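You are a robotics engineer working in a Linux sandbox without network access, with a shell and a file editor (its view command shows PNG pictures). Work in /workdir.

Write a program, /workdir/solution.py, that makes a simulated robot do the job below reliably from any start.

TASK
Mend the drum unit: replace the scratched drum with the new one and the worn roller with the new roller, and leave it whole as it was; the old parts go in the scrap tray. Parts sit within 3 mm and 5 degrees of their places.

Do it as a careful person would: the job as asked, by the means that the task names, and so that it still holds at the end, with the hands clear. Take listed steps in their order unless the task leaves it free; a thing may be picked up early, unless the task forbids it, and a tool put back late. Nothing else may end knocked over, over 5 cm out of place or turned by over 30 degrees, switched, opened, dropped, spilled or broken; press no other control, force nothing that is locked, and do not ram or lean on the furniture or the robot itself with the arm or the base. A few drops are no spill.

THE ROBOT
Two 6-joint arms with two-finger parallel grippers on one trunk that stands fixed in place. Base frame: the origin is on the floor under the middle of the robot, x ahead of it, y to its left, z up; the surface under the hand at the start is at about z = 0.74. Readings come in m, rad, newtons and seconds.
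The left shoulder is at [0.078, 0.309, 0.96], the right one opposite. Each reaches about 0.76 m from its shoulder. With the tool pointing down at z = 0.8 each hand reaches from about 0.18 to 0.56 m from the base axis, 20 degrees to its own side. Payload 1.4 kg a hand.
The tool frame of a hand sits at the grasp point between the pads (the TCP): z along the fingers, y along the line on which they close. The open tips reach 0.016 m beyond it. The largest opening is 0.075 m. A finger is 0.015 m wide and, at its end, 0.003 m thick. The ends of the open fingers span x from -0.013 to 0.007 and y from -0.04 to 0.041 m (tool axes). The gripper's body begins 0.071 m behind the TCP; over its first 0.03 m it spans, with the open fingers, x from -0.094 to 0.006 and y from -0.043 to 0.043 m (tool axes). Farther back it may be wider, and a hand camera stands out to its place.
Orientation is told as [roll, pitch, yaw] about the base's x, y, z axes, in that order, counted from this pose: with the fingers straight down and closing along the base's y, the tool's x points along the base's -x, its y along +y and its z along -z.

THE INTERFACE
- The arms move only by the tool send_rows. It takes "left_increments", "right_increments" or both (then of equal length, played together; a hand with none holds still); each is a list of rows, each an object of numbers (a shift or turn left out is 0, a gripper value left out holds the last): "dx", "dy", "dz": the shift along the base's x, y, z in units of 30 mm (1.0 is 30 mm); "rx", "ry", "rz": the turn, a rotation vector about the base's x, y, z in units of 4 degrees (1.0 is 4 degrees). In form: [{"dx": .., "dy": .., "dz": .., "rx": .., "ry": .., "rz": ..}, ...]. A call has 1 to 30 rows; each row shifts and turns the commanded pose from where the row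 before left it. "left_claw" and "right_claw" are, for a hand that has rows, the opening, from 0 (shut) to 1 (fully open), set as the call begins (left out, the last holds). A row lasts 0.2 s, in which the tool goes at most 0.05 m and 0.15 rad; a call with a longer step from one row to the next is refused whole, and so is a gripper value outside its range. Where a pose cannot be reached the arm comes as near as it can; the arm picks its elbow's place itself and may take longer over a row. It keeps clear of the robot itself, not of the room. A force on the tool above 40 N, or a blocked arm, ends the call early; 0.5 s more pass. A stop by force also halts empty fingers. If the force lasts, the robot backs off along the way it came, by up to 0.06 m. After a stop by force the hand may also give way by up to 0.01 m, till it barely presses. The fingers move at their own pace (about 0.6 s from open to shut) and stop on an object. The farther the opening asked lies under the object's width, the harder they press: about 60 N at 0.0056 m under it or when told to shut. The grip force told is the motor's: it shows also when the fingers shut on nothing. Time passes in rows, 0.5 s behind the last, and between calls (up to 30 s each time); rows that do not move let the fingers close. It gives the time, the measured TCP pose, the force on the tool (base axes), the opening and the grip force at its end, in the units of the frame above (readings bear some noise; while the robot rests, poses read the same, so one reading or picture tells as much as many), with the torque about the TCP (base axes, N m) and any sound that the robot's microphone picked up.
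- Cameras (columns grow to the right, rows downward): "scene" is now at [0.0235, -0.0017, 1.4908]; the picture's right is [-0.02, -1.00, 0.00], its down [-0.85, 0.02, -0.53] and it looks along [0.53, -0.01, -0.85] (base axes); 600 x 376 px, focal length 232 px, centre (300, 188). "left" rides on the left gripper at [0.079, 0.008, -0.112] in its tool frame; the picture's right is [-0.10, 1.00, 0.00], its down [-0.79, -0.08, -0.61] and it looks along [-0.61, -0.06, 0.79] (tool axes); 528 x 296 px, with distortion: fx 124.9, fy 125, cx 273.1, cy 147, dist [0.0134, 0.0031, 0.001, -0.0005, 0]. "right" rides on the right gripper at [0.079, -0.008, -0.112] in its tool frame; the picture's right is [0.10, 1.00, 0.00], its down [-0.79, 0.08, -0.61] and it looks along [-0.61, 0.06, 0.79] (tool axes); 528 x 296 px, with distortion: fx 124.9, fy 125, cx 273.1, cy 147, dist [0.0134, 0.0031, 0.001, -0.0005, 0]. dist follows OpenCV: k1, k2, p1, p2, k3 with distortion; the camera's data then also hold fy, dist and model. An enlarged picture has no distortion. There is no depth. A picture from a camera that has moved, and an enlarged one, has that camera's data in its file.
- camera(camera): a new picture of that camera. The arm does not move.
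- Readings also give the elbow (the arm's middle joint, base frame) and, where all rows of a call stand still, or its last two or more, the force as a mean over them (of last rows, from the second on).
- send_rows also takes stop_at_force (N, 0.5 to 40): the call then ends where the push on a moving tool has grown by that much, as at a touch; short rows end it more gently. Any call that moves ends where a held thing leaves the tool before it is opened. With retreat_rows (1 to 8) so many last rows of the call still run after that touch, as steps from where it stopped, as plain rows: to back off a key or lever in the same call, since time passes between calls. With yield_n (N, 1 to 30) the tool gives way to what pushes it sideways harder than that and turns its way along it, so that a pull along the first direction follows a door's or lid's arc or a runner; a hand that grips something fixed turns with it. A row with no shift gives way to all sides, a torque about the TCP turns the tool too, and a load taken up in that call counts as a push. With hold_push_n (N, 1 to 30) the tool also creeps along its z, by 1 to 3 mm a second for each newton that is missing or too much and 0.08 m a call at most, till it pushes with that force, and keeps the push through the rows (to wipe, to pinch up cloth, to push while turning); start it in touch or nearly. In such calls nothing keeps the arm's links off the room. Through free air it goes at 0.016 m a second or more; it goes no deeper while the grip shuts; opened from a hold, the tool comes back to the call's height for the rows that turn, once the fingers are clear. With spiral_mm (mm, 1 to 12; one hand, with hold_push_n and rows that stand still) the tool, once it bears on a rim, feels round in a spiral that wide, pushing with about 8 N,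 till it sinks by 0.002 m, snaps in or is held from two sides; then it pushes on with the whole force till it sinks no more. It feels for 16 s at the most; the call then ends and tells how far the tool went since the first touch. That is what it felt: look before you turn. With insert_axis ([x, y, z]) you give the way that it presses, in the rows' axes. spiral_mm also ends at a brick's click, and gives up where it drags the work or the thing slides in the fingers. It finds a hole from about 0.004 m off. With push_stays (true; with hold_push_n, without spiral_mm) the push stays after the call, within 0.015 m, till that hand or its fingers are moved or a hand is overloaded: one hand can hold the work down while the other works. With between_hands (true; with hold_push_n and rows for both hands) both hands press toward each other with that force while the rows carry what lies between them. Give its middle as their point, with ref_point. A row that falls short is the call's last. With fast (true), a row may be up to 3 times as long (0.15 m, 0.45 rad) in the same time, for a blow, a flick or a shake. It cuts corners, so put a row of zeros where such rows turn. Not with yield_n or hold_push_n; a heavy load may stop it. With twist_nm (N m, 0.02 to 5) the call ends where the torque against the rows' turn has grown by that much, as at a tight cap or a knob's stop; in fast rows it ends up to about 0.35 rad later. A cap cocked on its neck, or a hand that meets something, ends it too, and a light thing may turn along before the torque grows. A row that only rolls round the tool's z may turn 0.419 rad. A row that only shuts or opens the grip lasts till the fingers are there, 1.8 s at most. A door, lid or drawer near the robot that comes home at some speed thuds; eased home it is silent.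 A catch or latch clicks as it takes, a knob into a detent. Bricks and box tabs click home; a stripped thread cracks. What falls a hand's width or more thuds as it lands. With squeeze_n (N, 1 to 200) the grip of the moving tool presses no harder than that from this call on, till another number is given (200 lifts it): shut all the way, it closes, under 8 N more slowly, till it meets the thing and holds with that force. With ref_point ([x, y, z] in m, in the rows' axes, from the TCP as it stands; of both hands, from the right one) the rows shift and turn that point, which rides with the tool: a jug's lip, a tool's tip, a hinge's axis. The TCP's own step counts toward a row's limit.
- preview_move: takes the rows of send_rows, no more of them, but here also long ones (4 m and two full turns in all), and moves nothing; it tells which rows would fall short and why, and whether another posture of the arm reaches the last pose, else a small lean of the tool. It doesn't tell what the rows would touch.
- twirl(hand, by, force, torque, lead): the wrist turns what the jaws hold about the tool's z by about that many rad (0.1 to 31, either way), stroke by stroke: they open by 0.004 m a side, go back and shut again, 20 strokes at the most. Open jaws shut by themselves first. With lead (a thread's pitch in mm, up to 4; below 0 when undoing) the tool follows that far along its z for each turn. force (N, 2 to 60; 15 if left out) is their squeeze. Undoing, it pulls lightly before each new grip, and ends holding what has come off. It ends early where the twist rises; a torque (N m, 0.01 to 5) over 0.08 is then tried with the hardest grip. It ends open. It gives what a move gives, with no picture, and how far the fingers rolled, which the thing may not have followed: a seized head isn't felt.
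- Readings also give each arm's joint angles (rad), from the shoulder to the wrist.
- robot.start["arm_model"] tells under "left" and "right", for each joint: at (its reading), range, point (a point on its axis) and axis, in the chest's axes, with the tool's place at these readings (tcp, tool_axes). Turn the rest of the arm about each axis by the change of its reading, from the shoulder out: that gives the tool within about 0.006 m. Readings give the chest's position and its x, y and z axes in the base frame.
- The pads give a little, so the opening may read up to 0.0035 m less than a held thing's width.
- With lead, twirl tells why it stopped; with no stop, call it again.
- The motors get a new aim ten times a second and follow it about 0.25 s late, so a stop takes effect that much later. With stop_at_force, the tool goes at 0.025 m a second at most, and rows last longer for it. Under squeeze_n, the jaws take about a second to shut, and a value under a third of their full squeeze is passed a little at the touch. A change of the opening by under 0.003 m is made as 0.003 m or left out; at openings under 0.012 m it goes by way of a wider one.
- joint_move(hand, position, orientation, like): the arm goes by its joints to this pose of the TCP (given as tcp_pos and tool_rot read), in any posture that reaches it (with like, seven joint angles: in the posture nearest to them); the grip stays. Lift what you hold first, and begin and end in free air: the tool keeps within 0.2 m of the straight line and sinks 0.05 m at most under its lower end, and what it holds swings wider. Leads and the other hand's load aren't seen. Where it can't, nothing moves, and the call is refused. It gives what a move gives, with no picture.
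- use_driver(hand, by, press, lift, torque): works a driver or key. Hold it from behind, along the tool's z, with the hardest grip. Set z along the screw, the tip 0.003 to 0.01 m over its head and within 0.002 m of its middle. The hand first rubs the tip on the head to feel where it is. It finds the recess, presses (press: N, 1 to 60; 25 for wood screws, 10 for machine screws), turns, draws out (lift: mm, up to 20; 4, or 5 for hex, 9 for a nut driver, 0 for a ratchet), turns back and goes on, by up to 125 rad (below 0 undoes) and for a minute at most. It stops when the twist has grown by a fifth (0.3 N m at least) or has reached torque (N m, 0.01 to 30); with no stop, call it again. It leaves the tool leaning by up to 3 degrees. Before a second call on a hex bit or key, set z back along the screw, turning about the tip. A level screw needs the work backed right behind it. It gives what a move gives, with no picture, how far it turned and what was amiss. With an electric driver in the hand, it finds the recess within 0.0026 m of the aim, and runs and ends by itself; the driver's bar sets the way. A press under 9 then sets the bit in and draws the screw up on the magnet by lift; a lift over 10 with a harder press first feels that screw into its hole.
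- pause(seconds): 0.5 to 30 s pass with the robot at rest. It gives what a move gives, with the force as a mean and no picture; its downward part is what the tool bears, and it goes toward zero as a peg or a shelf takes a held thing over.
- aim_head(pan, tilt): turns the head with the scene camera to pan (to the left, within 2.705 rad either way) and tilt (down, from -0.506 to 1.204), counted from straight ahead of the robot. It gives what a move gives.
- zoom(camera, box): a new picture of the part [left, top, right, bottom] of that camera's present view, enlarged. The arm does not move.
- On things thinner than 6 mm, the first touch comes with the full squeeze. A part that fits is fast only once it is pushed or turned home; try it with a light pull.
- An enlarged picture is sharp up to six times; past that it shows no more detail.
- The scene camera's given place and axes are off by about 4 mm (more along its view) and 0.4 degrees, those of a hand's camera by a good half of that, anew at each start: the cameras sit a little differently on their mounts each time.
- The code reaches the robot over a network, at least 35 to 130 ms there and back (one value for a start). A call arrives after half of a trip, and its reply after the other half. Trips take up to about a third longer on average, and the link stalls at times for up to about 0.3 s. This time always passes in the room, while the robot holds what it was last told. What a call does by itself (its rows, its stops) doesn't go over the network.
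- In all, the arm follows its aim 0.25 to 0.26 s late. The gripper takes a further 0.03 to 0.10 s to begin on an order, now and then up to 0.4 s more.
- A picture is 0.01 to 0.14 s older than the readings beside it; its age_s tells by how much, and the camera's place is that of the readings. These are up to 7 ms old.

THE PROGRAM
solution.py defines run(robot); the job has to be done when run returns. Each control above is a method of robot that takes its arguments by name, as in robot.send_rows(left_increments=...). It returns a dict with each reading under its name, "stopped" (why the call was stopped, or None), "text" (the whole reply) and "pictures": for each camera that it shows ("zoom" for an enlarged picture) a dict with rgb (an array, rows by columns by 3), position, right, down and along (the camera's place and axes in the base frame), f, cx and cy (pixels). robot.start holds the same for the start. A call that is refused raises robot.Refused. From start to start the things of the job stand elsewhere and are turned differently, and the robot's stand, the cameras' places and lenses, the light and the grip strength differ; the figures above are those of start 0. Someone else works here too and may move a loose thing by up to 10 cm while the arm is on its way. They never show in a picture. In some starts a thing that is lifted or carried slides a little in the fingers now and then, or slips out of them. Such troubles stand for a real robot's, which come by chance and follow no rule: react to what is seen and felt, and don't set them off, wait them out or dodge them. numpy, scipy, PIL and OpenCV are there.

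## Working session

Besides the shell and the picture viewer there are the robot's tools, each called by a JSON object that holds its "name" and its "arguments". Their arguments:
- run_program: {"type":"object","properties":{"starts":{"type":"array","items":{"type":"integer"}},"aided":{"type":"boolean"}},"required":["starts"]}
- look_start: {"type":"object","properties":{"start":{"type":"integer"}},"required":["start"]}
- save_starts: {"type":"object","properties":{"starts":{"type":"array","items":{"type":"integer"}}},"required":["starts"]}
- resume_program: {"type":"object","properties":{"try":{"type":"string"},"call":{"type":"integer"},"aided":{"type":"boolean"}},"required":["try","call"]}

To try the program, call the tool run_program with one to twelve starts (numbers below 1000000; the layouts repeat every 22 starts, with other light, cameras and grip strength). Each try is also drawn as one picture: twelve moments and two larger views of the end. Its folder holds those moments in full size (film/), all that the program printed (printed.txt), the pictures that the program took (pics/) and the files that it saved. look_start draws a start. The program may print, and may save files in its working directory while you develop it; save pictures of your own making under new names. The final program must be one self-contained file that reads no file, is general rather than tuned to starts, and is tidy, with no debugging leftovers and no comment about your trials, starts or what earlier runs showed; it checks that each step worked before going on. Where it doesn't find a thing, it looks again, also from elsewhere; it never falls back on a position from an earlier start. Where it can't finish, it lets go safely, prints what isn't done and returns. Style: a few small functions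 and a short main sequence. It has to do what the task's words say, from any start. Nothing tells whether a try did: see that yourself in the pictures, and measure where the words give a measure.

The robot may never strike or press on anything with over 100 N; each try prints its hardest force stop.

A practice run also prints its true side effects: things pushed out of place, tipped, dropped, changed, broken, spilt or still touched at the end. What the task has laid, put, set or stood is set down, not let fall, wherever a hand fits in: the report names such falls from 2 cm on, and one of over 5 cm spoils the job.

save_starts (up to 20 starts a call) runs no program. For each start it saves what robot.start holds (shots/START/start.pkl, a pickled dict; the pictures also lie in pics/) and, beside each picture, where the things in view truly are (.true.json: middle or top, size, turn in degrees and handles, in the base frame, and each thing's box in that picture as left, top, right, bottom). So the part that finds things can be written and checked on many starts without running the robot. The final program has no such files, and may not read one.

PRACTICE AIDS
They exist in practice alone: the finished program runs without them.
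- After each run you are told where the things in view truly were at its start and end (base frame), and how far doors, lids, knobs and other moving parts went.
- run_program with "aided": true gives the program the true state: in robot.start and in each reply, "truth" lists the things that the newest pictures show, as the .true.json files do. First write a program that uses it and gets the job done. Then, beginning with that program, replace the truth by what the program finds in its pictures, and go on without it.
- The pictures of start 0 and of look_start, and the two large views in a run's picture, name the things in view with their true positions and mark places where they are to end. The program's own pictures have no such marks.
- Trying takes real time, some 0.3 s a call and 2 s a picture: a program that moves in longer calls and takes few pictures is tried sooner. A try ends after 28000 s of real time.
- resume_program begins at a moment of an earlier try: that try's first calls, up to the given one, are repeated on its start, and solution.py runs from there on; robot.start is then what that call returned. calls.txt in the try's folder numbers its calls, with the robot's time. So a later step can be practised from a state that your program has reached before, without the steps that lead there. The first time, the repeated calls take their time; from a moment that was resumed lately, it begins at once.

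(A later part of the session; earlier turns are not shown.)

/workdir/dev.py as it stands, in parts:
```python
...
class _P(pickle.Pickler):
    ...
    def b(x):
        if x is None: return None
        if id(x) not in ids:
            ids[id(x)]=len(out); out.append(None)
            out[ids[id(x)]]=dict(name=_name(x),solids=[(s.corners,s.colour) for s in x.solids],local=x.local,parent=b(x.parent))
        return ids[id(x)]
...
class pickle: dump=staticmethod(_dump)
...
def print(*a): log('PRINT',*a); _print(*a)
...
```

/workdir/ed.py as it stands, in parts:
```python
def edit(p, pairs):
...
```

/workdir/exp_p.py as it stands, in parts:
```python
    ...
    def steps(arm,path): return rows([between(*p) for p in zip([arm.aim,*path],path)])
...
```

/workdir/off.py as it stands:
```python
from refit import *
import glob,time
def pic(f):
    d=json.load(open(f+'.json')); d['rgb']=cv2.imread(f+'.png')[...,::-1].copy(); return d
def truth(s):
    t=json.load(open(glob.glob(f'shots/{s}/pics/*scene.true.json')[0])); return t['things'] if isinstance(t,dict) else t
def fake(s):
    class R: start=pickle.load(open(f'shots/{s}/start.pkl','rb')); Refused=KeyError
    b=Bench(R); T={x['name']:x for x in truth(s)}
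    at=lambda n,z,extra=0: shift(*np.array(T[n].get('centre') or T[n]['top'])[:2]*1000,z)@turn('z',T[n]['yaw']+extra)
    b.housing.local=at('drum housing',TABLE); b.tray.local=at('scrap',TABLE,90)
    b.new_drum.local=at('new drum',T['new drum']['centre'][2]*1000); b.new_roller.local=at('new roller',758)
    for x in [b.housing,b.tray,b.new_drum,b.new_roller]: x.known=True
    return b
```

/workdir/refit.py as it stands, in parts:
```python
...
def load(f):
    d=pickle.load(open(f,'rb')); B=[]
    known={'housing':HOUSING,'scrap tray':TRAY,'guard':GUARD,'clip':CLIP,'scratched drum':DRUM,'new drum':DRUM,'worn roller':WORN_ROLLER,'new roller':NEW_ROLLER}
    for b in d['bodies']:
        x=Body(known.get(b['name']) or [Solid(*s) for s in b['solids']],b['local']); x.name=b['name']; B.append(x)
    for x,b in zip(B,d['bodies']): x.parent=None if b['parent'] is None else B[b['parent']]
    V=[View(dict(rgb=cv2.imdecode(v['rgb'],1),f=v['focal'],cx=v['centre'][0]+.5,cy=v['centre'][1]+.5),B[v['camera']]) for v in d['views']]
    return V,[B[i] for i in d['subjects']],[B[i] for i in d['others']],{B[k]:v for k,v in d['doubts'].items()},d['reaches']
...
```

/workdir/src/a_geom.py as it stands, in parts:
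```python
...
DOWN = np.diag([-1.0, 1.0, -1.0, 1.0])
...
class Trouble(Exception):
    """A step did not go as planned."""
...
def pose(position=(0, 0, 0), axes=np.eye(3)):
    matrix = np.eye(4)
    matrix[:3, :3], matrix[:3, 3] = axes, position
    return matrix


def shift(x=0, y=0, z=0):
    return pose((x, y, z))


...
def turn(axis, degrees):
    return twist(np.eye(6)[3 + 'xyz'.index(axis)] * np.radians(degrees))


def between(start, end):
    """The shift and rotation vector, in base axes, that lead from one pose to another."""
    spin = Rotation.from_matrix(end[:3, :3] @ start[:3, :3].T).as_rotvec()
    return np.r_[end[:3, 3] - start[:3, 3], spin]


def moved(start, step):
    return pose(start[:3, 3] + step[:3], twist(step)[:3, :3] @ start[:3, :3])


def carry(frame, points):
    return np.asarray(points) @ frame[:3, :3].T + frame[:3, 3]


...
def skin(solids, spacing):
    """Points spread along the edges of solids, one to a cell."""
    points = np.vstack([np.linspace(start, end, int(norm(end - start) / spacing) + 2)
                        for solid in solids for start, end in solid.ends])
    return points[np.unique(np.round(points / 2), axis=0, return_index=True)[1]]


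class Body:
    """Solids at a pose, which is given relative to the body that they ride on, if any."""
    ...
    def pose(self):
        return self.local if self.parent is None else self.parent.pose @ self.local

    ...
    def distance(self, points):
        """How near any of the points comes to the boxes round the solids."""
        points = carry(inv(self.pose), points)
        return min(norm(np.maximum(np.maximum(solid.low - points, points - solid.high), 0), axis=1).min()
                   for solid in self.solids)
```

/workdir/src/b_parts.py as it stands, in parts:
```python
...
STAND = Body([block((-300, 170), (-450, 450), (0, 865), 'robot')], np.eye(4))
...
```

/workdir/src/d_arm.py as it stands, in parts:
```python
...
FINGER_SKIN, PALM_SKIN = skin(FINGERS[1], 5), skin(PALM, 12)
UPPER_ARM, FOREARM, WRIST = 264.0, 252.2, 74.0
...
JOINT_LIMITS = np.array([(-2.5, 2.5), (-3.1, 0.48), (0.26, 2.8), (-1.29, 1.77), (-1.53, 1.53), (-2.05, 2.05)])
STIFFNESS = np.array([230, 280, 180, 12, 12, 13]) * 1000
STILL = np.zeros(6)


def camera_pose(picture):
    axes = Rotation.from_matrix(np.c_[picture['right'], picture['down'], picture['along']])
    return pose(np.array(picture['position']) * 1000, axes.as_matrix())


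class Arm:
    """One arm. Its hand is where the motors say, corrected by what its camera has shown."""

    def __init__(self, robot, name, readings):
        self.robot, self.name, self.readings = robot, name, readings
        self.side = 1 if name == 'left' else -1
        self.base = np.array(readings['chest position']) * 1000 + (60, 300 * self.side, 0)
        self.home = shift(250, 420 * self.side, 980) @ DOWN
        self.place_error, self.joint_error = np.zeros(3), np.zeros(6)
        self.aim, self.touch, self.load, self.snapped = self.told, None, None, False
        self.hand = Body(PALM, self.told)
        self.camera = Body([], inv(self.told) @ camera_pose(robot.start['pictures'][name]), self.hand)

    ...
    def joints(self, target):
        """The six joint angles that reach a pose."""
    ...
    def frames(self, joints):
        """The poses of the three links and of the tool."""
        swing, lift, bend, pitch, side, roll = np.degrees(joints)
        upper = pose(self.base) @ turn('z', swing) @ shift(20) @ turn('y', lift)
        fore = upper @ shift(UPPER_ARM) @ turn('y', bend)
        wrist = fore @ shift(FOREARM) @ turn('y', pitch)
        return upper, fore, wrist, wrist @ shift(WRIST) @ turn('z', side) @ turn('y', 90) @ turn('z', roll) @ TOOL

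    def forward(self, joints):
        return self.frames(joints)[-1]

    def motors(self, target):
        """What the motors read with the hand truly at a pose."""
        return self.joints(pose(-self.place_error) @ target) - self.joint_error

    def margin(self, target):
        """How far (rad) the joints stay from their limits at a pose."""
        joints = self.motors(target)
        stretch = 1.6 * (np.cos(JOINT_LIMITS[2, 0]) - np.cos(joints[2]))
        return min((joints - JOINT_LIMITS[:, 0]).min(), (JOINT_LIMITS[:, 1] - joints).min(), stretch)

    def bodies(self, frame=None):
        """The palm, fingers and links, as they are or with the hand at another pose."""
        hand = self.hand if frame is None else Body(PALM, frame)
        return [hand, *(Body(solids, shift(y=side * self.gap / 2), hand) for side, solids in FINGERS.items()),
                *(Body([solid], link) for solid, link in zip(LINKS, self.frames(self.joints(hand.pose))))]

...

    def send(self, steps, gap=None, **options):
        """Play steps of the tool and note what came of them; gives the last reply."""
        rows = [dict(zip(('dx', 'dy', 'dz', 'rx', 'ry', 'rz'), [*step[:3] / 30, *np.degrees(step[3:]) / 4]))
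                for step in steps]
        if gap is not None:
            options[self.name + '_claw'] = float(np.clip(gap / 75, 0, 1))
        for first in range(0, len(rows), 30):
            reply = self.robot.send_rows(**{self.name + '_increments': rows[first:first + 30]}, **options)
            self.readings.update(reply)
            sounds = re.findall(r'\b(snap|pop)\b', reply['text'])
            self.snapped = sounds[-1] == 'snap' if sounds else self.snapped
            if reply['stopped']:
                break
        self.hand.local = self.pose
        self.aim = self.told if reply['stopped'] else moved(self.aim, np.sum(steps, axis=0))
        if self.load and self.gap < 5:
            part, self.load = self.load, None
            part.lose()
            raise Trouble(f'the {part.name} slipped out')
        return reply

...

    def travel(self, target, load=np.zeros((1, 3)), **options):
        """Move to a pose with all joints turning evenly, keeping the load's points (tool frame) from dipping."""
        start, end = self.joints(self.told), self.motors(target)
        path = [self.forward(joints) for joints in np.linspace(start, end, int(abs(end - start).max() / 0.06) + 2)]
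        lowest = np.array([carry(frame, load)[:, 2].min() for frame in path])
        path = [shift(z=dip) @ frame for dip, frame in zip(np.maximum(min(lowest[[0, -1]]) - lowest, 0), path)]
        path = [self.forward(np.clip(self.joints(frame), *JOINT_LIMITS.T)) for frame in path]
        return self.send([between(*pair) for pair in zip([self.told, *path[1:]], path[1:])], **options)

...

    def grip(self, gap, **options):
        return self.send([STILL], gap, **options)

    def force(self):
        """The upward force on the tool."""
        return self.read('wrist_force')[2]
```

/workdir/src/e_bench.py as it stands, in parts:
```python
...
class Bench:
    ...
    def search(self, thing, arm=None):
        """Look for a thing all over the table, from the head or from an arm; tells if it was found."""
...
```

```bash
cd /workdir && head -c 2500 runs/037_start0/log.txt; cat > prev.py <<'E'
from off import *
import re,collections
out,lb,rb=pickle.load(open('runs/037_start0/prev.pkl','rb')); b=fake(0); L,R=b.arms
S=[]; why=collections.Counter()
for body,PL,PR,t in out:
    m=re.findall(r'row (\d+): ([^;]*)',t)
    m=sorted((int(a),w) for a,w in m)
    if not m: why[body,'none']+=1; continue
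    why[body,m[0][1],m[0][0]>5]+=1
    if m[0][0]>5: S.append((body,m[0][1],PL[m[0][0]-1],PR[m[0][0]-1]))
if __name__=='__main__': print(why)
E
python3 prev.py
```

```text
    #1 l t 1.2 p [251.  420.1 978. ] [ 0.2 -0.1  0.2] F [2.6 2.  1.7] g 0.0 46 
    #2 r t 4.4 p [ 247.3 -421.2  981.6] [-0.3  0.1  0. ] F [ 3.1 -2.1  2.1] g 36.1 0 
right hand would fall short: row 16, 17, 18, 19, 20, 21, 22, 23, 24, 25, 26, 27, 28, 29, 30 (row 16: the arm would meet the other arm; short by 0.009 m and 0.0 rad; no clear posture reaches the last pose from here; it does with the tool turned by [0.524, -0.052, -0.017] rad about the base axes)
right hand would fall short: row 11, 12, 13, 14, 15, 16, 17, 18, 19, 20, 21, 22, 23, 24, 25, 26, 27, 28, 29, 30 (row 11: the arm would meet the other arm; short by 0.005 m and 0.0 rad; no clear posture reaches the last pose from here; it does with the tool turned by [0.244, 0.087, 0.052] rad about the base axes)
right hand would fall short: row 24, 25, 26, 27, 28, 29, 30 (row 24: the arm would meet the other arm; short by 0.008 m and 0.0 rad; another posture of the arm reaches the last pose)
right hand would fall short: row 27, 28, 29, 30 (row 27: the arm would meet the robot's body; short by 0.008 m and 0.0 rad; no clear posture reaches the last pose from here)
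right hand would fall short: row 16, 17, 18, 19, 20, 21, 22, 23, 24, 25, 26, 27, 28, 29, 30 (row 16: the arm would meet the other arm; short by 0.008 m and 0.0 rad; no clear posture reaches the last pose from here)
right hand would fall short: row 26, 27, 28, 29, 30 (row 26: joint 6 at its end (1 is at the shoulder); short by 0.009 m and 0.0 rad; no clear posture reaches the last pose from here; it does with the tool turned by [-0.14, 0.489, 0.087] rad about the base axes)
right hand would fall short: row 19, 20, 21, 22, 23, 24, 25, 26, 27, 28, 29, 30 (row 19: the arm would meet the other arm; short by 0.005 m and 0.0 rad; no clear posture reaches the last pose from here; it does with the tool turned by [0.454, -0.262, 0.035] rad about the base axes)
Counter({(False, 'the arm would meet the other arm', True): 254, (True, "the arm would meet the robot's body", True): 117, (False, "the arm would meet the robot's body", False): 52, (False, 'none'): 25, (False, 'joint 6 at its end (1 is at the shoulder)', True): 19, (False, 'joint 4 at its end (1 is at the shoulder)', True): 17, (False, 'the arm would meet the other arm', False): 13, (True, 'joint 6 at its end (1 is at the shoulder)', True): 11, (False, "the arm can't take that pose from this posture", True): 9, (True, 'joint 3 at its end (1 is at the shoulder)', True): 2, (False, 'the arm is stretched', True): 1})
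```

```bash
cd /workdir && cat > prev2.py <<'E'
from prev import *
np.set_printoptions(precision=1,suppress=True,linewidth=200)
def pieces(arm,T,gap):
    arm.readings[arm.name+'_finger_gap']=gap/1000
    B=arm.bodies(T); names=['palm0','palm1','cam','stalk','f','f','upper','fore','wrist']
    P=[Body([s],B[0].pose) for s in B[0].solids]+B[1:]
    return list(zip(names,P))
sk={}
def skinof(b):
    k=tuple(id(s) for s in b.solids)
    if k not in sk: sk[k]=skin(b.solids,6)
    return carry(b.pose,sk[k])
D=collections.defaultdict(list); Bd=collections.defaultdict(list)
for body,w,A,B in S:
    if 'other arm' in w:
        d=sorted((min(x.distance(skinof(y)),y.distance(skinof(x))),tuple(sorted((n,m)))) for n,x in pieces(L,A,0) for m,y in pieces(R,B,36))
        mine=min(bd.distance(np.vstack([L.skin(A),carry(A,FINGER_SKIN)])) for bd in R.bodies(B))
        D[d[0][1]].append((d[0][0],mine))
    elif 'body' in w:
        n,x=min(pieces(R,B,36),key=lambda p:skinof(p[1])[:,0].min() if p[0] not in('upper',) else 999); P=skinof(x); p=P[P[:,0].argmin()]
        Bd[n].append((STAND.distance(R.skin(B)),*p))
for k,v in sorted(D.items(),key=lambda kv:-len(kv[1])): print(k,len(v),np.percentile(np.array(v)[:,0],[0,25,50,75,100]),np.percentile(np.array(v)[:,1],[0,25,50,75,100]))
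for k,v in Bd.items():
    v=np.array(v); print(k,len(v),np.percentile(v[:,0],[0,25,50,75,100]))
    if len(v)>3: print(' '.join(str(x.round().astype(int)) for x in v[np.argsort(v[:,3])][::3]))
E
python3 prev2.py
```

```text
('f', 'palm0') 41 [ 0.   0.   0.   0.  23.7] [ 0.   0.   0.   0.  23.7]
('cam', 'palm0') 32 [ 0.   0.   0.   0.  26.5] [ 0.   0.   0.   0.1 26.5]
('f', 'f') 29 [0. 0. 0. 0. 0.] [0. 0. 0. 0. 0.]
('cam', 'palm1') 28 [ 0.   0.   0.   0.  30.6] [ 0.   0.   0.   0.  30.7]
('cam', 'f') 22 [0.  0.  0.  0.  1.9] [0.  0.  0.  0.  1.9]
('palm0', 'palm0') 20 [ 0.   0.   3.7 10.8 24.6] [ 0.   0.   3.7 10.8 25.1]
('fore', 'fore') 15 [ 0.   0.   8.1 27.8 38.5] [ 0.   0.   8.1 28.7 39.5]
('cam', 'wrist') 10 [ 0.   0.   9.9 29.5 45.5] [ 0.   1.  10.9 31.7 46.2]
('fore', 'wrist') 10 [ 0.   8.9 14.  17.3 21.1] [ 1.   9.4 14.  17.3 21.1]
('palm0', 'wrist') 10 [ 0.   8.2  9.4 12.2 30.7] [ 0.3  8.2 10.3 12.3 30.7]
('cam', 'cam') 7 [0.  0.  0.  2.2 6.9] [0.  0.  0.  2.6 6.9]
('cam', 'fore') 6 [0. 0. 0. 0. 0.] [0. 0. 0. 0. 0.]
('palm0', 'stalk') 4 [ 0.   1.   5.1 12.4 22.7] [ 0.   1.   5.2 12.5 22.9]
('cam', 'stalk') 4 [0. 0. 0. 0. 0.] [0. 0. 0. 0. 0.]
('palm0', 'palm1') 3 [ 0.   2.4  4.8  9.  13.1] [ 0.   3.5  7.  10.4 13.9]
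('palm1', 'wrist') 3 [ 0.   3.   6.  13.  19.9] [ 0.   3.1  6.2 13.2 20.2]
('wrist', 'wrist') 2 [12.9 16.2 19.5 22.8 26.1] [12.9 16.3 19.6 22.9 26.3]
('f', 'palm1') 2 [0. 0. 0. 0. 0.] [0. 0. 0. 0. 0.]
('fore', 'palm1') 2 [ 0.   5.9 11.8 17.7 23.6] [ 0.8  6.5 12.2 17.9 23.6]
('f', 'wrist') 2 [ 4.9  8.5 12.1 15.7 19.3] [ 5.7  9.1 12.5 15.9 19.3]
('stalk', 'stalk') 1 [0. 0. 0. 0. 0.] [0. 0. 0. 0. 0.]
('stalk', 'wrist') 1 [0. 0. 0. 0. 0.] [0. 0. 0. 0. 0.]
fore 112 [ 0.   0.   0.  13.5 51.8]
[   0   60 -110 1088] [   0   88 -141 1124] [   0   87 -150 1140] [   0   63 -154 1146] [  11   45 -169 1151] [   0   79 -167 1156] [   0   68 -176 1163] [   0   58 -181 1166] [   0   59 -189 1172] [  11   43 -199 1175] [  30   50 -213 1183] [   0   54 -197 1184] [  24   49 -227 1191] [   0   59 -211 1192] [   6   46 -224 1194] [   0   54 -206 1197] [   0   41 -225 1200] [  43   36 -259 1202] [   7   49 -240 1205] [  24   29 -271 1208] [  22  -39 -263 1209] [   0   54 -231 1211] [  13   30 -266 1211] [  40    0 -312 1212] [  19   18 -297 1213] [   0   66 -227 1215] [  32    5 -278 1217] [   0   28 -276 1218] [   0   40 -258 1219] [   5   36 -266 1219] [   4   32 -272 1220] [   0   87 -241 1221] [   0   14 -304 1222] [   0   21 -284 1225] [   0   -8 -313 1227] [   0   75 -257 1230] [   0   79 -341 1234] [   0    8 -271 1239]
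cam 5 [ 0.   0.   0.  17.  17.9]
[  0  66 -21 887] [ 18  10  96 922]
```

```bash
cd /workdir && cat > prev3.py <<'E'
from prev import *
np.set_printoptions(precision=1,suppress=True,linewidth=200)
def segs(arm,T):
    u,f,w,t=arm.frames(arm.joints(T)); l=lambda F,a,b: carry(F,np.linspace(a,b,40))
    return dict(upper=l(u,(0,0,0),(UPPER_ARM,0,0)),fore=l(f,(0,0,0),(FOREARM,0,0)),wrist=l(w,(0,0,0),(WRIST,0,0)),motor=l(t,(-44,0,-166),(-44,0,-90)),
      fing=l(t,(-44,0,-70),(0,0,0)),cam=l(t,(89,0,-123),(89,0,-123)))
from scipy.spatial.distance import cdist
rows=[]
for body,w,A,B in S:
    if 'other arm' in w:
        a,c=segs(L,A),segs(R,B); d=collections.defaultdict(lambda:999)
        for n in a:
            for m in c: k=tuple(sorted((n,m))); d[k]=min(d[k],cdist(a[n],c[m]).min())
        rows.append(d)
K=list(rows[0]); M=np.array([[r[k] for k in K] for r in rows])
for k,col in zip(K,M.T): print(k,np.percentile(col,[0,2,5,10,25,50]))
print()
rows=[]
for body,w,A,B in S:
    if 'body' in w:
        s=segs(R,B); k=min(('wrist','motor','fing','cam'),key=lambda k:s[k][:,0].min()); P=np.vstack([s['wrist'],s['motor'],s['fing']]); rows.append((*P[P[:,0].argmin()],*s['wrist'][0],*s['cam'][0]))
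rows=np.array(rows); print(rows[np.argsort(rows[:,1])][::2].round().astype(int))
E
python3 prev3.py
```

```text
('upper', 'upper') [297.1 331.4 339.7 354.6 369.4 386.3]
('fore', 'upper') [143.  171.5 200.  212.5 261.8 289.7]
('upper', 'wrist') [143.  171.4 200.  212.5 262.1 290.3]
('motor', 'upper') [182.4 192.2 225.1 245.  284.2 312.7]
('fing', 'upper') [247.6 255.  281.9 300.3 334.1 365.4]
('cam', 'upper') [182.9 206.1 228.  244.  287.1 332.6]
('fore', 'fore') [ 63.4  75.7  98.9 110.4 126.6 141.6]
('fore', 'wrist') [ 63.4  75.7  96.5 109.8 121.  133.5]
('fore', 'motor') [ 88.3 108.4 115.  119.4 129.8 138.5]
('fing', 'fore') [119.6 136.  142.4 154.6 171.9 186. ]
('cam', 'fore') [ 50.3  68.6  99.9 113.6 133.8 171.7]
('wrist', 'wrist') [ 84.7  99.2 110.  112.7 119.4 128.7]
('motor', 'wrist') [ 83.5  93.2 101.  105.3 111.6 122. ]
('fing', 'wrist') [ 82.8  94.9 102.1 107.9 121.  137.2]
('cam', 'wrist') [ 29.2  41.8  48.3  56.3  87.  129.7]
('motor', 'motor') [ 55.6  76.5  83.4  92.1 106.1 119.4]
('fing', 'motor') [ 49.   58.5  67.6  75.2  92.2 113.1]
('cam', 'motor') [  7.7  19.2  27.   37.5  65.4 111.3]
('fing', 'fing') [ 13.3  30.8  38.6  51.   78.8 110. ]
('cam', 'fing') [ 14.2  28.6  39.9  51.4  84.  131.7]
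('cam', 'cam') [ 12.   49.9  66.5  94.4 134.6 195.4]

[[ 219 -296 1065  219 -296 1065  115 -243  939]
 [ 189 -271 1003  189 -271 1003  177 -131  925]
 [ 180 -249  859  189 -259 1104  103 -172  965]
 [ 179 -244 1006  179 -244 1006  158 -102  955]
 [ 170 -238  786  278 -188  999  144 -282  929]
 [ 180 -233  844  200 -314 1070  185 -174  984]
 [ 170 -232  789  256 -312  997  122 -235  932]
 [ 142 -228 1078  142 -228 1078   48 -201  927]
 [ 186 -207 1071  186 -207 1071  197 -332  940]
 [ 170 -203  811  237 -134 1036   87 -150  926]
 [ 180 -183  775  248 -215 1006  227 -316  832]
 [  99 -179 1064   99 -179 1064  153 -279  948]
 [ 154 -156 1071  154 -156 1071   75 -199  912]
 [ 189 -147 1012  189 -147 1012  280 -212  863]
 [ 200 -136  793  201 -139 1038  169 -244  895]
 [ 180 -126  842  218 -185 1074  146  -67  978]
 [ 180 -117  784  206  -91 1027   80  -75  890]
 [ 178 -112 1000  182 -106 1073   95  -44  910]
 [ 154 -105 1050  154 -105 1050   60  -54  891]
 [ 190  -98  803  234 -162 1030  198  -30  938]
 [ 180  -96  856  207 -147 1092  160  -20  985]
 [ 180  -92  858  195  -31 1094  143 -162  987]
 [ 159  -86 1031  159  -86 1031  203 -192  910]
 [ 180  -85  845  196 -126 1086  138   -6  968]
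 [ 157  -79 1006  160  -73 1079   93    1  911]
 [ 212  -75 1029  212  -75 1029  264 -194  905]
 [ 170  -68  797  214 -148 1016   93 -139  907]
 [ 177  -60  934  180  -53 1007  285 -145  959]
 [ 170  -57  785  225  -47 1022   89  -28  910]
 [ 177  -52 1047  177  -52 1047   66  -12  904]
 [ 176  -48  978  176  -48  978  116  106  909]
 [ 190  -44 1055  190  -44 1055  269 -148  939]
 [ 180  -34  837  196    6 1079   91   49  926]
 [ 170  -14  776  218  -17 1016   84   -1  901]
 [ 173   -9 1008  173   -9 1008  231 -108  882]
 [ 203   -5 1034  203   -5 1034  237 -119  901]
 [ 204   -3 1038  204   -3 1038  320  -43  899]
 [ 183   -2 1027  183   -2 1027  118  149  960]
 [ 126    6 1066  126    6 1066   87  -22  888]
 [ 190   12  816  213  -44 1052  145   77  946]
 [ 140   21 1007  142   29 1080  109 -113  977]
 [ 190   24  797  222  -91 1001  161   43  945]
 [ 180   31  828  208   -4 1068  113   90  950]
 [ 189   34 1040  189   34 1040   99  138  914]
 [ 143   41 1051  143   41 1051   45  100  901]
 [ 190   54  805  208   17 1045  172  -68  893]
 [ 229   55 1027  229   55 1027  177  148  858]
 [ 169   62 1052  169   62 1052   84  192  952]
 [ 237   72 1009  237   72 1009  168   98  842]
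 [ 152   75 1067  152   75 1067  248   63  911]
 [ 222   77 1030  222   77 1030  156    9  871]
 [ 145   85 1063  145   85 1063  252    8  968]
 [ 180   88 1018  180   88 1018  189   -7  870]
 [ 190   93  832  199  -58 1017  140   87  975]
 [ 242  100 1042  242  100 1042  167  141  863]
 [ 191  109  960  192  112 1034  259  -12  948]
 [ 182  114  958  182  115 1032  312   63  958]
 [ 147  131 1004  147  131 1004  192   47  867]
 [ 158  156  997  158  156  997  258   71  920]]
```

```bash
cd /workdir && cat > prev4.py <<'E'
from prev import *
np.set_printoptions(precision=2,suppress=True,linewidth=200)
def T(p,e): return pose(p,Rotation.from_euler('xyz',e,degrees=True).as_matrix())@DOWN
def bearing(arm,t,force):
    j=arm.joints(t); h=np.array([carry(arm.forward(j+row),(0,0,14))[2] for row in np.eye(7,6,-1)/1000]); return arm.forward(j-force*1000*(h[1:]-h[0])/STIFFNESS)
for arm,t,F in ((R,T((314.3,-113,780.8),(36.8,-0.3,-49)),18),(R,T((322.6,22.1,769.3),(32.1,0.2,-53.7)),26),(L,T((331.7,117,785.4),(-37.8,0.8,39.1)),30)):
    c=bearing(arm,t,F); print(arm.joints(t),arm.joints(c),c[:3,3],arm.frames(arm.joints(c))[2][:3,3],STAND.distance(arm.skin(c)),STAND.distance(arm.skin(t)))
print()
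for body,w,A,B in S:
    if 'body' in w and STAND.distance(R.skin(B))>12: print(R.joints(B),B[:3,3].round(),R.frames(R.joints(B))[2][:3,3].round(),round(STAND.distance(R.skin(B))))
E
python3 prev4.py
```

```text
[ 0.41 -1.27  2.5  -0.28  0.18  1.32] [ 0.41 -1.25  2.52 -0.08  0.09  1.28] [ 270.81 -147.84  745.95] [ 223.46 -229.99  969.65] 0.0 6.484857702794347
[ 0.82 -1.05  2.08 -0.01 -0.1   1.73] [ 0.82 -1.01  2.12  0.29 -0.14  1.69] [263.05 -53.52 718.22] [ 245.53 -100.71  958.68] 0.0 19.77003664889878
[-0.3  -1.22  2.37 -0.14 -0.36 -1.09] [-0.3  -1.19  2.4   0.12 -0.15 -1.03] [270.23 170.5  737.26] [257.61 238.98 969.09] 0.0 23.51210379402584

[ 0.91 -1.42  1.98  1.03  0.1   1.62] [180. -47. 854.] [ 227.  -84. 1089.] 47
[ 0.72 -2.13  2.56  0.79 -0.07  0.7 ] [ 170. -182.  839.] [ 142. -228. 1078.] 21
[ 1.22 -1.34  1.82  0.91 -0.18  0.74] [170.  -3. 856.] [ 165.  -14. 1101.] 47
[ 0.75 -1.45  2.19  0.9   0.34 -0.71] [ 180. -150.  815.] [ 234. -138. 1053.] 12
[ 1.33 -1.    1.48  0.46  0.15 -0.9 ] [190. 192. 854.] [ 152.   75. 1067.] 16
[ 1.21 -1.13  1.63  1.03 -0.03 -0.28] [190.  -4. 837.] [ 185.   31. 1079.] 30
[ 1.23 -1.35  2.02  0.28  0.22 -1.31] [200.  82. 851.] [ 151.  -40. 1059.] 13
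[ 0.81 -1.66  2.21  1.03  0.1   2.04] [180. -96. 856.] [ 207. -147. 1092.] 45
[ 0.95 -1.63  2.22  0.68  0.15  0.03] [180. -89. 842.] [ 185. -126. 1083.] 32
[ 1.33 -1.18  1.7   1.18 -0.38  0.11] [180. -53. 857.] [ 142.   29. 1080.] 23
[ 0.71 -1.57  2.25  1.   -0.08  0.51] [ 170. -194.  830.] [ 224. -159. 1066.] 19
[-0.1  -1.92  2.5   1.08  0.22  1.42] [ 180. -233.  844.] [ 200. -314. 1070.] 18
[ 0.92 -1.27  1.93  0.96  0.23  1.86] [180. -13. 831.] [ 240.  -63. 1058.] 23
[ 1.11 -1.19  1.76  0.97 -0.01  1.86] [180.  31. 828.] [ 208.   -4. 1068.] 21
[ 0.36 -1.6   2.27  1.16  0.28  1.71] [ 180. -162.  852.] [ 257. -227. 1068.] 32
[ 0.63 -1.68  2.31  0.94  0.16  1.66] [ 180. -126.  842.] [ 218. -185. 1074.] 29
[ 0.91 -1.61  2.19  0.97 -0.01  2.02] [180. -85. 845.] [ 196. -126. 1086.] 40
[ 1.01 -1.55  2.19  1.02 -0.37  1.73] [ 190. -129.  829.] [ 182. -106. 1073.] 17
[ 0.64 -1.84  2.45  0.91  0.09 -0.99] [ 190. -231.  827.] [ 186. -207. 1071.] 21
[ 1.39 -1.24  1.8   0.55 -0.45  1.33] [170. 105. 854.] [ 119.   14. 1075.] 18
[ 1.26 -1.16  1.63  0.64  0.25 -1.05] [190. 119. 857.] [ 167.   33. 1086.] 29
[ 1.15 -1.2   1.72  1.26 -0.26  1.8 ] [180. -34. 837.] [ 196.    6. 1079.] 24
[ 1.22 -1.15  1.71  0.42  0.06  1.09] [170. 145. 857.] [ 177.   20. 1066.] 17
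[ 1.1  -1.34  1.85  1.13 -0.06 -0.07] [180. -92. 858.] [ 195.  -31. 1094.] 43
[ 0.31 -2.04  2.41  1.14 -0.16  1.08] [ 180. -249.  859.] [ 189. -259. 1104.] 52
[ 1.16 -1.49  2.1   1.06 -0.44  2.  ] [190. -90. 837.] [ 160.  -73. 1079.] 19
[ 0.99 -1.77  2.4   0.66 -0.25  0.43] [ 190. -145.  830.] [ 154. -156. 1071.] 14
[ 0.03 -1.81  2.46  0.74  0.25  0.36] [ 220. -240.  830.] [ 219. -296. 1065.] 22
[ 1.2  -1.37  1.96  1.19 -0.14 -0.93] [ 190. -127.  856.] [ 162.  -38. 1079.] 24
[ 0.94 -1.35  2.02  0.96  0.16 -0.35] [ 180. -117.  824.] [ 223.  -79. 1061.] 21
[ 1.39 -0.91  1.35  0.63 -0.09 -1.37] [210. 198. 852.] [ 134.  103. 1062.] 17
[ 1.08 -1.24  1.87  0.57  0.27 -0.05] [190.  32. 827.] [ 207.  -27. 1061.] 16
```

```bash
cd /workdir && cat > prev5.py <<'E'
from prev import *
from scipy.spatial.distance import cdist
from scipy.optimize import least_squares
np.set_printoptions(precision=1,suppress=True,linewidth=200)
def pts(arm,T):
    u,f,w,t=arm.frames(arm.joints(T))
    K=np.array([f[:3,3],w[:3,3],carry(t,(-44,0,-166)),carry(t,(-44,0,-90)),carry(t,(-22,0,-45)),t[:3,3]])
    return np.vstack([np.linspace(a,b,8) for a,b in zip(K,K[1:])])
DD=np.array([cdist(pts(L,A),pts(R,B)) for body,w,A,B in S if 'other arm' in w])
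def rad(r): return np.concatenate([np.linspace(a,b,8) for a,b in zip(r,r[1:])])
def res(r): q=rad(r); return (DD-q[:,None]-q).min((1,2))
f=least_squares(res,[60,60,55,45,25,10],loss='soft_l1',f_scale=3); print(f.x,np.percentile(res(f.x),[0,2,5,25,50,75,95,98,100]))
E
python3 prev5.py
```

```text
[-94.3  62.9  63.   40.1 -90.9  20.7] [-41.1 -26.7 -18.1  -8.2  -0.1   8.2  40.8  66.  108.7]
```

```bash
cd /workdir && cat > give.py <<'E'
from off import *
np.set_printoptions(precision=0,suppress=True,linewidth=200)
b=fake(0); L,R=b.arms
def bearing(arm,t,force):
    j=arm.joints(t); h=np.array([carry(arm.forward(j+row),(0,0,14))[2] for row in np.eye(7,6,-1)/1000]); return arm.forward(j-force*1000*(h[1:]-h[0])/STIFFNESS)
for p in ((330,0,800),(450,-50,800),(550,-100,800)):
  for yaw in (-60,0,45,90):
    print(p,yaw,np.array([norm(between(T,bearing(R,T,28))[:3]) if R.margin(T)>0.1 else -1 for lean in (-13,0,10,20,30,43) for T in [pose(p)@turn('z',yaw)@turn('y',-lean)@DOWN]]),
      np.array([norm(between(T,bearing(R,T,28))[:3]) if R.margin(T)>0.1 else -1 for roll in (-36,-24,-12,12,24,36) for T in [pose(p)@turn('z',yaw)@turn('x',roll)@DOWN]]))
E
python3 give.py
```

```text
(330, 0, 800) -60 [52. 39. 29. 25. -1. -1.] [ -1.  -1.  35.  67.  98. 126.]
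(330, 0, 800) 0 [48. 27. 30. 45. 62. 80.] [-1. -1. 37. 40. 57. 71.]
(330, 0, 800) 45 [ 55.  26.  29.  54.  81. 114.] [64. 47. 32. 32. 45. 61.]
(330, 0, 800) 90 [49. 27. 29. 47. 66. 87.] [66. 53. 38. 37. 60. -1.]
(450, -50, 800) -60 [51. 40. 35. 34. 39. 52.] [ -1.  -1.  41.  65.  96. 125.]
(450, -50, 800) 0 [ -1.  32.  35.  54.  76. 102.] [-1. -1. -1. 40. 54. 67.]
(450, -50, 800) 45 [ -1.  32.  34.  57.  84. 116.] [63. 49. 37. -1. -1. -1.]
(450, -50, 800) 90 [-1. 34. 35. 46. 60. 76.] [87. 70. 49. -1. -1. -1.]
(550, -100, 800) -60 [-1 -1 -1 -1 -1 -1] [ -1.  -1.  -1.  66.  95. 122.]
(550, -100, 800) 0 [ -1.  -1.  -1.  61.  86. 117.] [-1 -1 -1 -1 -1 -1]
(550, -100, 800) 45 [ -1.  -1.  -1.  60.  86. 116.] [-1 -1 -1 -1 -1 -1]
(550, -100, 800) 90 [-1. -1. -1. 48. 58. 72.] [107.  84.  59.  -1.  -1.  -1.]
```

```bash
cd /workdir && cp -r src bak/src_0600 && python3 - <<'E'
from prev import *
print([t for _,_,_,t in out if 'fall short' not in t][:3])
from ed import edit
edit('src/d_arm.py',[
("STILL = np.zeros(6)\n","""STILL = np.zeros(6)
DETOURS = [turn('z', way) @ shift(90, 0, 20) @ turn('z', -way) for way in range(0, 360, 45)]


def as_rows(steps):
    return [dict(zip(('dx', 'dy', 'dz', 'rx', 'ry', 'rz'), [*step[:3] / 30, *np.degrees(step[3:]) / 4]))
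            for step in steps]


def thinned(path):
    return [path[round(index)] for index in np.linspace(0, len(path) - 1, 20)]


def is_passable(robot, paths):
    \"\"\"Whether the robot would let its arms follow these paths together.\"\"\"
    rows = {f'{arm.name}_increments': as_rows(map(between, path, path[1:])) for arm, path in paths.items()}
    return 'would fall short' not in robot.preview_move(**rows)['text']
"""),
("self.aim, self.touch, self.load, self.snapped = self.told, None, None, False","self.aim, self.snapped = self.told, False\n        self.other = self.load = self.touch = None"),
(("    def send(self","        if self.load and self.gap < 5"),'''    def send(self, steps, gap=None, **options):
        """Play steps of the tool and note what came of them; tells if all were played."""
        if gap is not None:
            options[self.name + '_claw'] = float(np.clip(gap / 75, 0, 1))
        for first in range(0, len(steps), 30):
            batch = steps[first:first + 30]
            reply = self.robot.send_rows(**{self.name + '_increments': as_rows(batch)}, **options)
            self.readings.update(reply)
            sounds = re.findall(r'\\b(snap|pop)\\b', reply['text'])
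            self.snapped = sounds[-1] == 'snap' if sounds else self.snapped
            short = re.search(r'out of reach\\D*(\\d+)', reply['text'])
            played = batch[:int(short[1]) - 1] if short else batch
            self.aim = self.told if reply['stopped'] else moved(self.aim, sum(played, STILL))
            if short or reply['stopped']:
                break
        self.hand.local = self.pose
'''),
("            raise Trouble(f'the {part.name} slipped out')\n        return reply","            raise Trouble(f'the {part.name} slipped out')\n        return not (short or reply['stopped'])"),
(("    def travel(self","    def grip(self"),'''    def route(self, stops, load=PALM_SKIN):
        """A path through stops on which all joints turn evenly, but that the load's points (tool frame) do not dip."""
        path = [self.told]
        for stop in stops:
            start, end = self.joints(path[-1]), self.motors(stop)
            leg = [self.forward(joints) for joints in np.linspace(start, end, int(abs(end - start).max() / 0.06) + 2)]
            lowest = np.array([carry(frame, load)[:, 2].min() for frame in leg])
            leg = [shift(z=dip) @ frame for dip, frame in zip(np.maximum(min(lowest[[0, -1]]) - lowest, 0), leg)]
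            path += [self.forward(np.clip(self.joints(frame), *JOINT_LIMITS.T)) for frame in leg[1:]]
        return path

    def crowding(self, path, load):
        """A cost for how near a path comes to the other arm and its load."""
        bodies = self.other.bodies() + [self.other.load] * bool(self.other.load)
        skins = (np.vstack([self.skin(frame), carry(frame, load)]) for frame in path)
        return sum(max(80 - min(body.distance(points) for body in bodies), 0) ** 3 for points in skins)

    def travel(self, target, load=PALM_SKIN, **options):
        """Move to a pose, by a detour if that keeps better clear of the other arm."""
        paths = [self.route([target], load)]
        if self.crowding(paths[0], load):
            vias = [detour @ end for end in (self.pose, target) for detour in DETOURS]
            paths += [self.route([via, target], load) for via in vias if self.margin(via) > 0.05]
            paths.sort(key=lambda path: self.crowding(path, load))
            paths = [next((path for path in paths if is_passable(self.robot, {self: thinned(path)})), paths[0])]
        self.send(list(map(between, paths[0], paths[0][1:])), **options)

    def bearing(self, frame, force):
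        """Where the soft joints must be aimed for the fingertips, at a pose, to bear straight down with a force."""
        joints = self.joints(frame)
        heights = np.array([carry(self.forward(joints + row), (0, 0, 14))[2] for row in np.eye(7, 6, -1) / 1000])
        return self.forward(joints - force * 1000 * (heights[1:] - heights[0]) / STIFFNESS)

    def press(self, force):
        """Go down till something is met, and bear on it with a force or till it snaps home."""
        for _ in range(8):
            if self.force() > 4:
                break
            self.step([0, 0, -2], after=[STILL] * 2)
        self.touch, load = shift(z=1.5) @ self.aim, self.force()
        while 4 < self.force() < force - 3 and load < 1.4 * force and not self.snapped:
            load += np.clip(0.6 * (force - self.force()), 3, 6)
            if not self.step(between(self.aim, self.bearing(self.told, load)), pace=4, after=[STILL] * 2):
                self.touch = self.touch if norm(between(self.aim, self.told)) else self.bearing(self.told, -self.force())
                break

    def ease(self, rest=0):
        """Take back a press, but for a rest (mm)."""
        if self.touch is not None:
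            way = between(self.aim, self.touch)
            self.step(way * max(1 - rest / norm(way[:3]), 0), pace=6)
        self.touch = None

'''),
])
E
sed -n '/def send/,/def way/p' src/d_arm.py; cat ed.py
```

```text
['every row is in reach', 'every row is in reach', 'every row is in reach']
    def send(self, steps, gap=None, **options):
        """Play steps of the tool and note what came of them; tells if all were played."""
        if gap is not None:
            options[self.name + '_claw'] = float(np.clip(gap / 75, 0, 1))
        for first in range(0, len(steps), 30):
            batch = steps[first:first + 30]
            reply = self.robot.send_rows(**{self.name + '_increments': as_rows(batch)}, **options)
            self.readings.update(reply)
            sounds = re.findall(r'\b(snap|pop)\b', reply['text'])
            self.snapped = sounds[-1] == 'snap' if sounds else self.snapped
            short = re.search(r'out of reach\D*(\d+)', reply['text'])
            played = batch[:int(short[1]) - 1] if short else batch
            self.aim = self.told if reply['stopped'] else moved(self.aim, sum(played, STILL))
            if short or reply['stopped']:
                break
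        self.hand.local = self.pose
        if self.load and self.gap < 5:
            part, self.load = self.load, None
            part.lose()
            raise Trouble(f'the {part.name} slipped out')
        return not (short or reply['stopped'])

    def way(self, target):
def edit(p, pairs):
    s=open(p).read()
    for a,b in pairs:
        if isinstance(a,tuple):
            i=s.index(a[0]); j=s.index(a[1],i) if a[1] else len(s); s=s[:i]+b+s[j:]
        else:
            assert s.count(a)==1,(p,a,s.count(a)); s=s.replace(a,b)
    open(p,'w').write(s)
```

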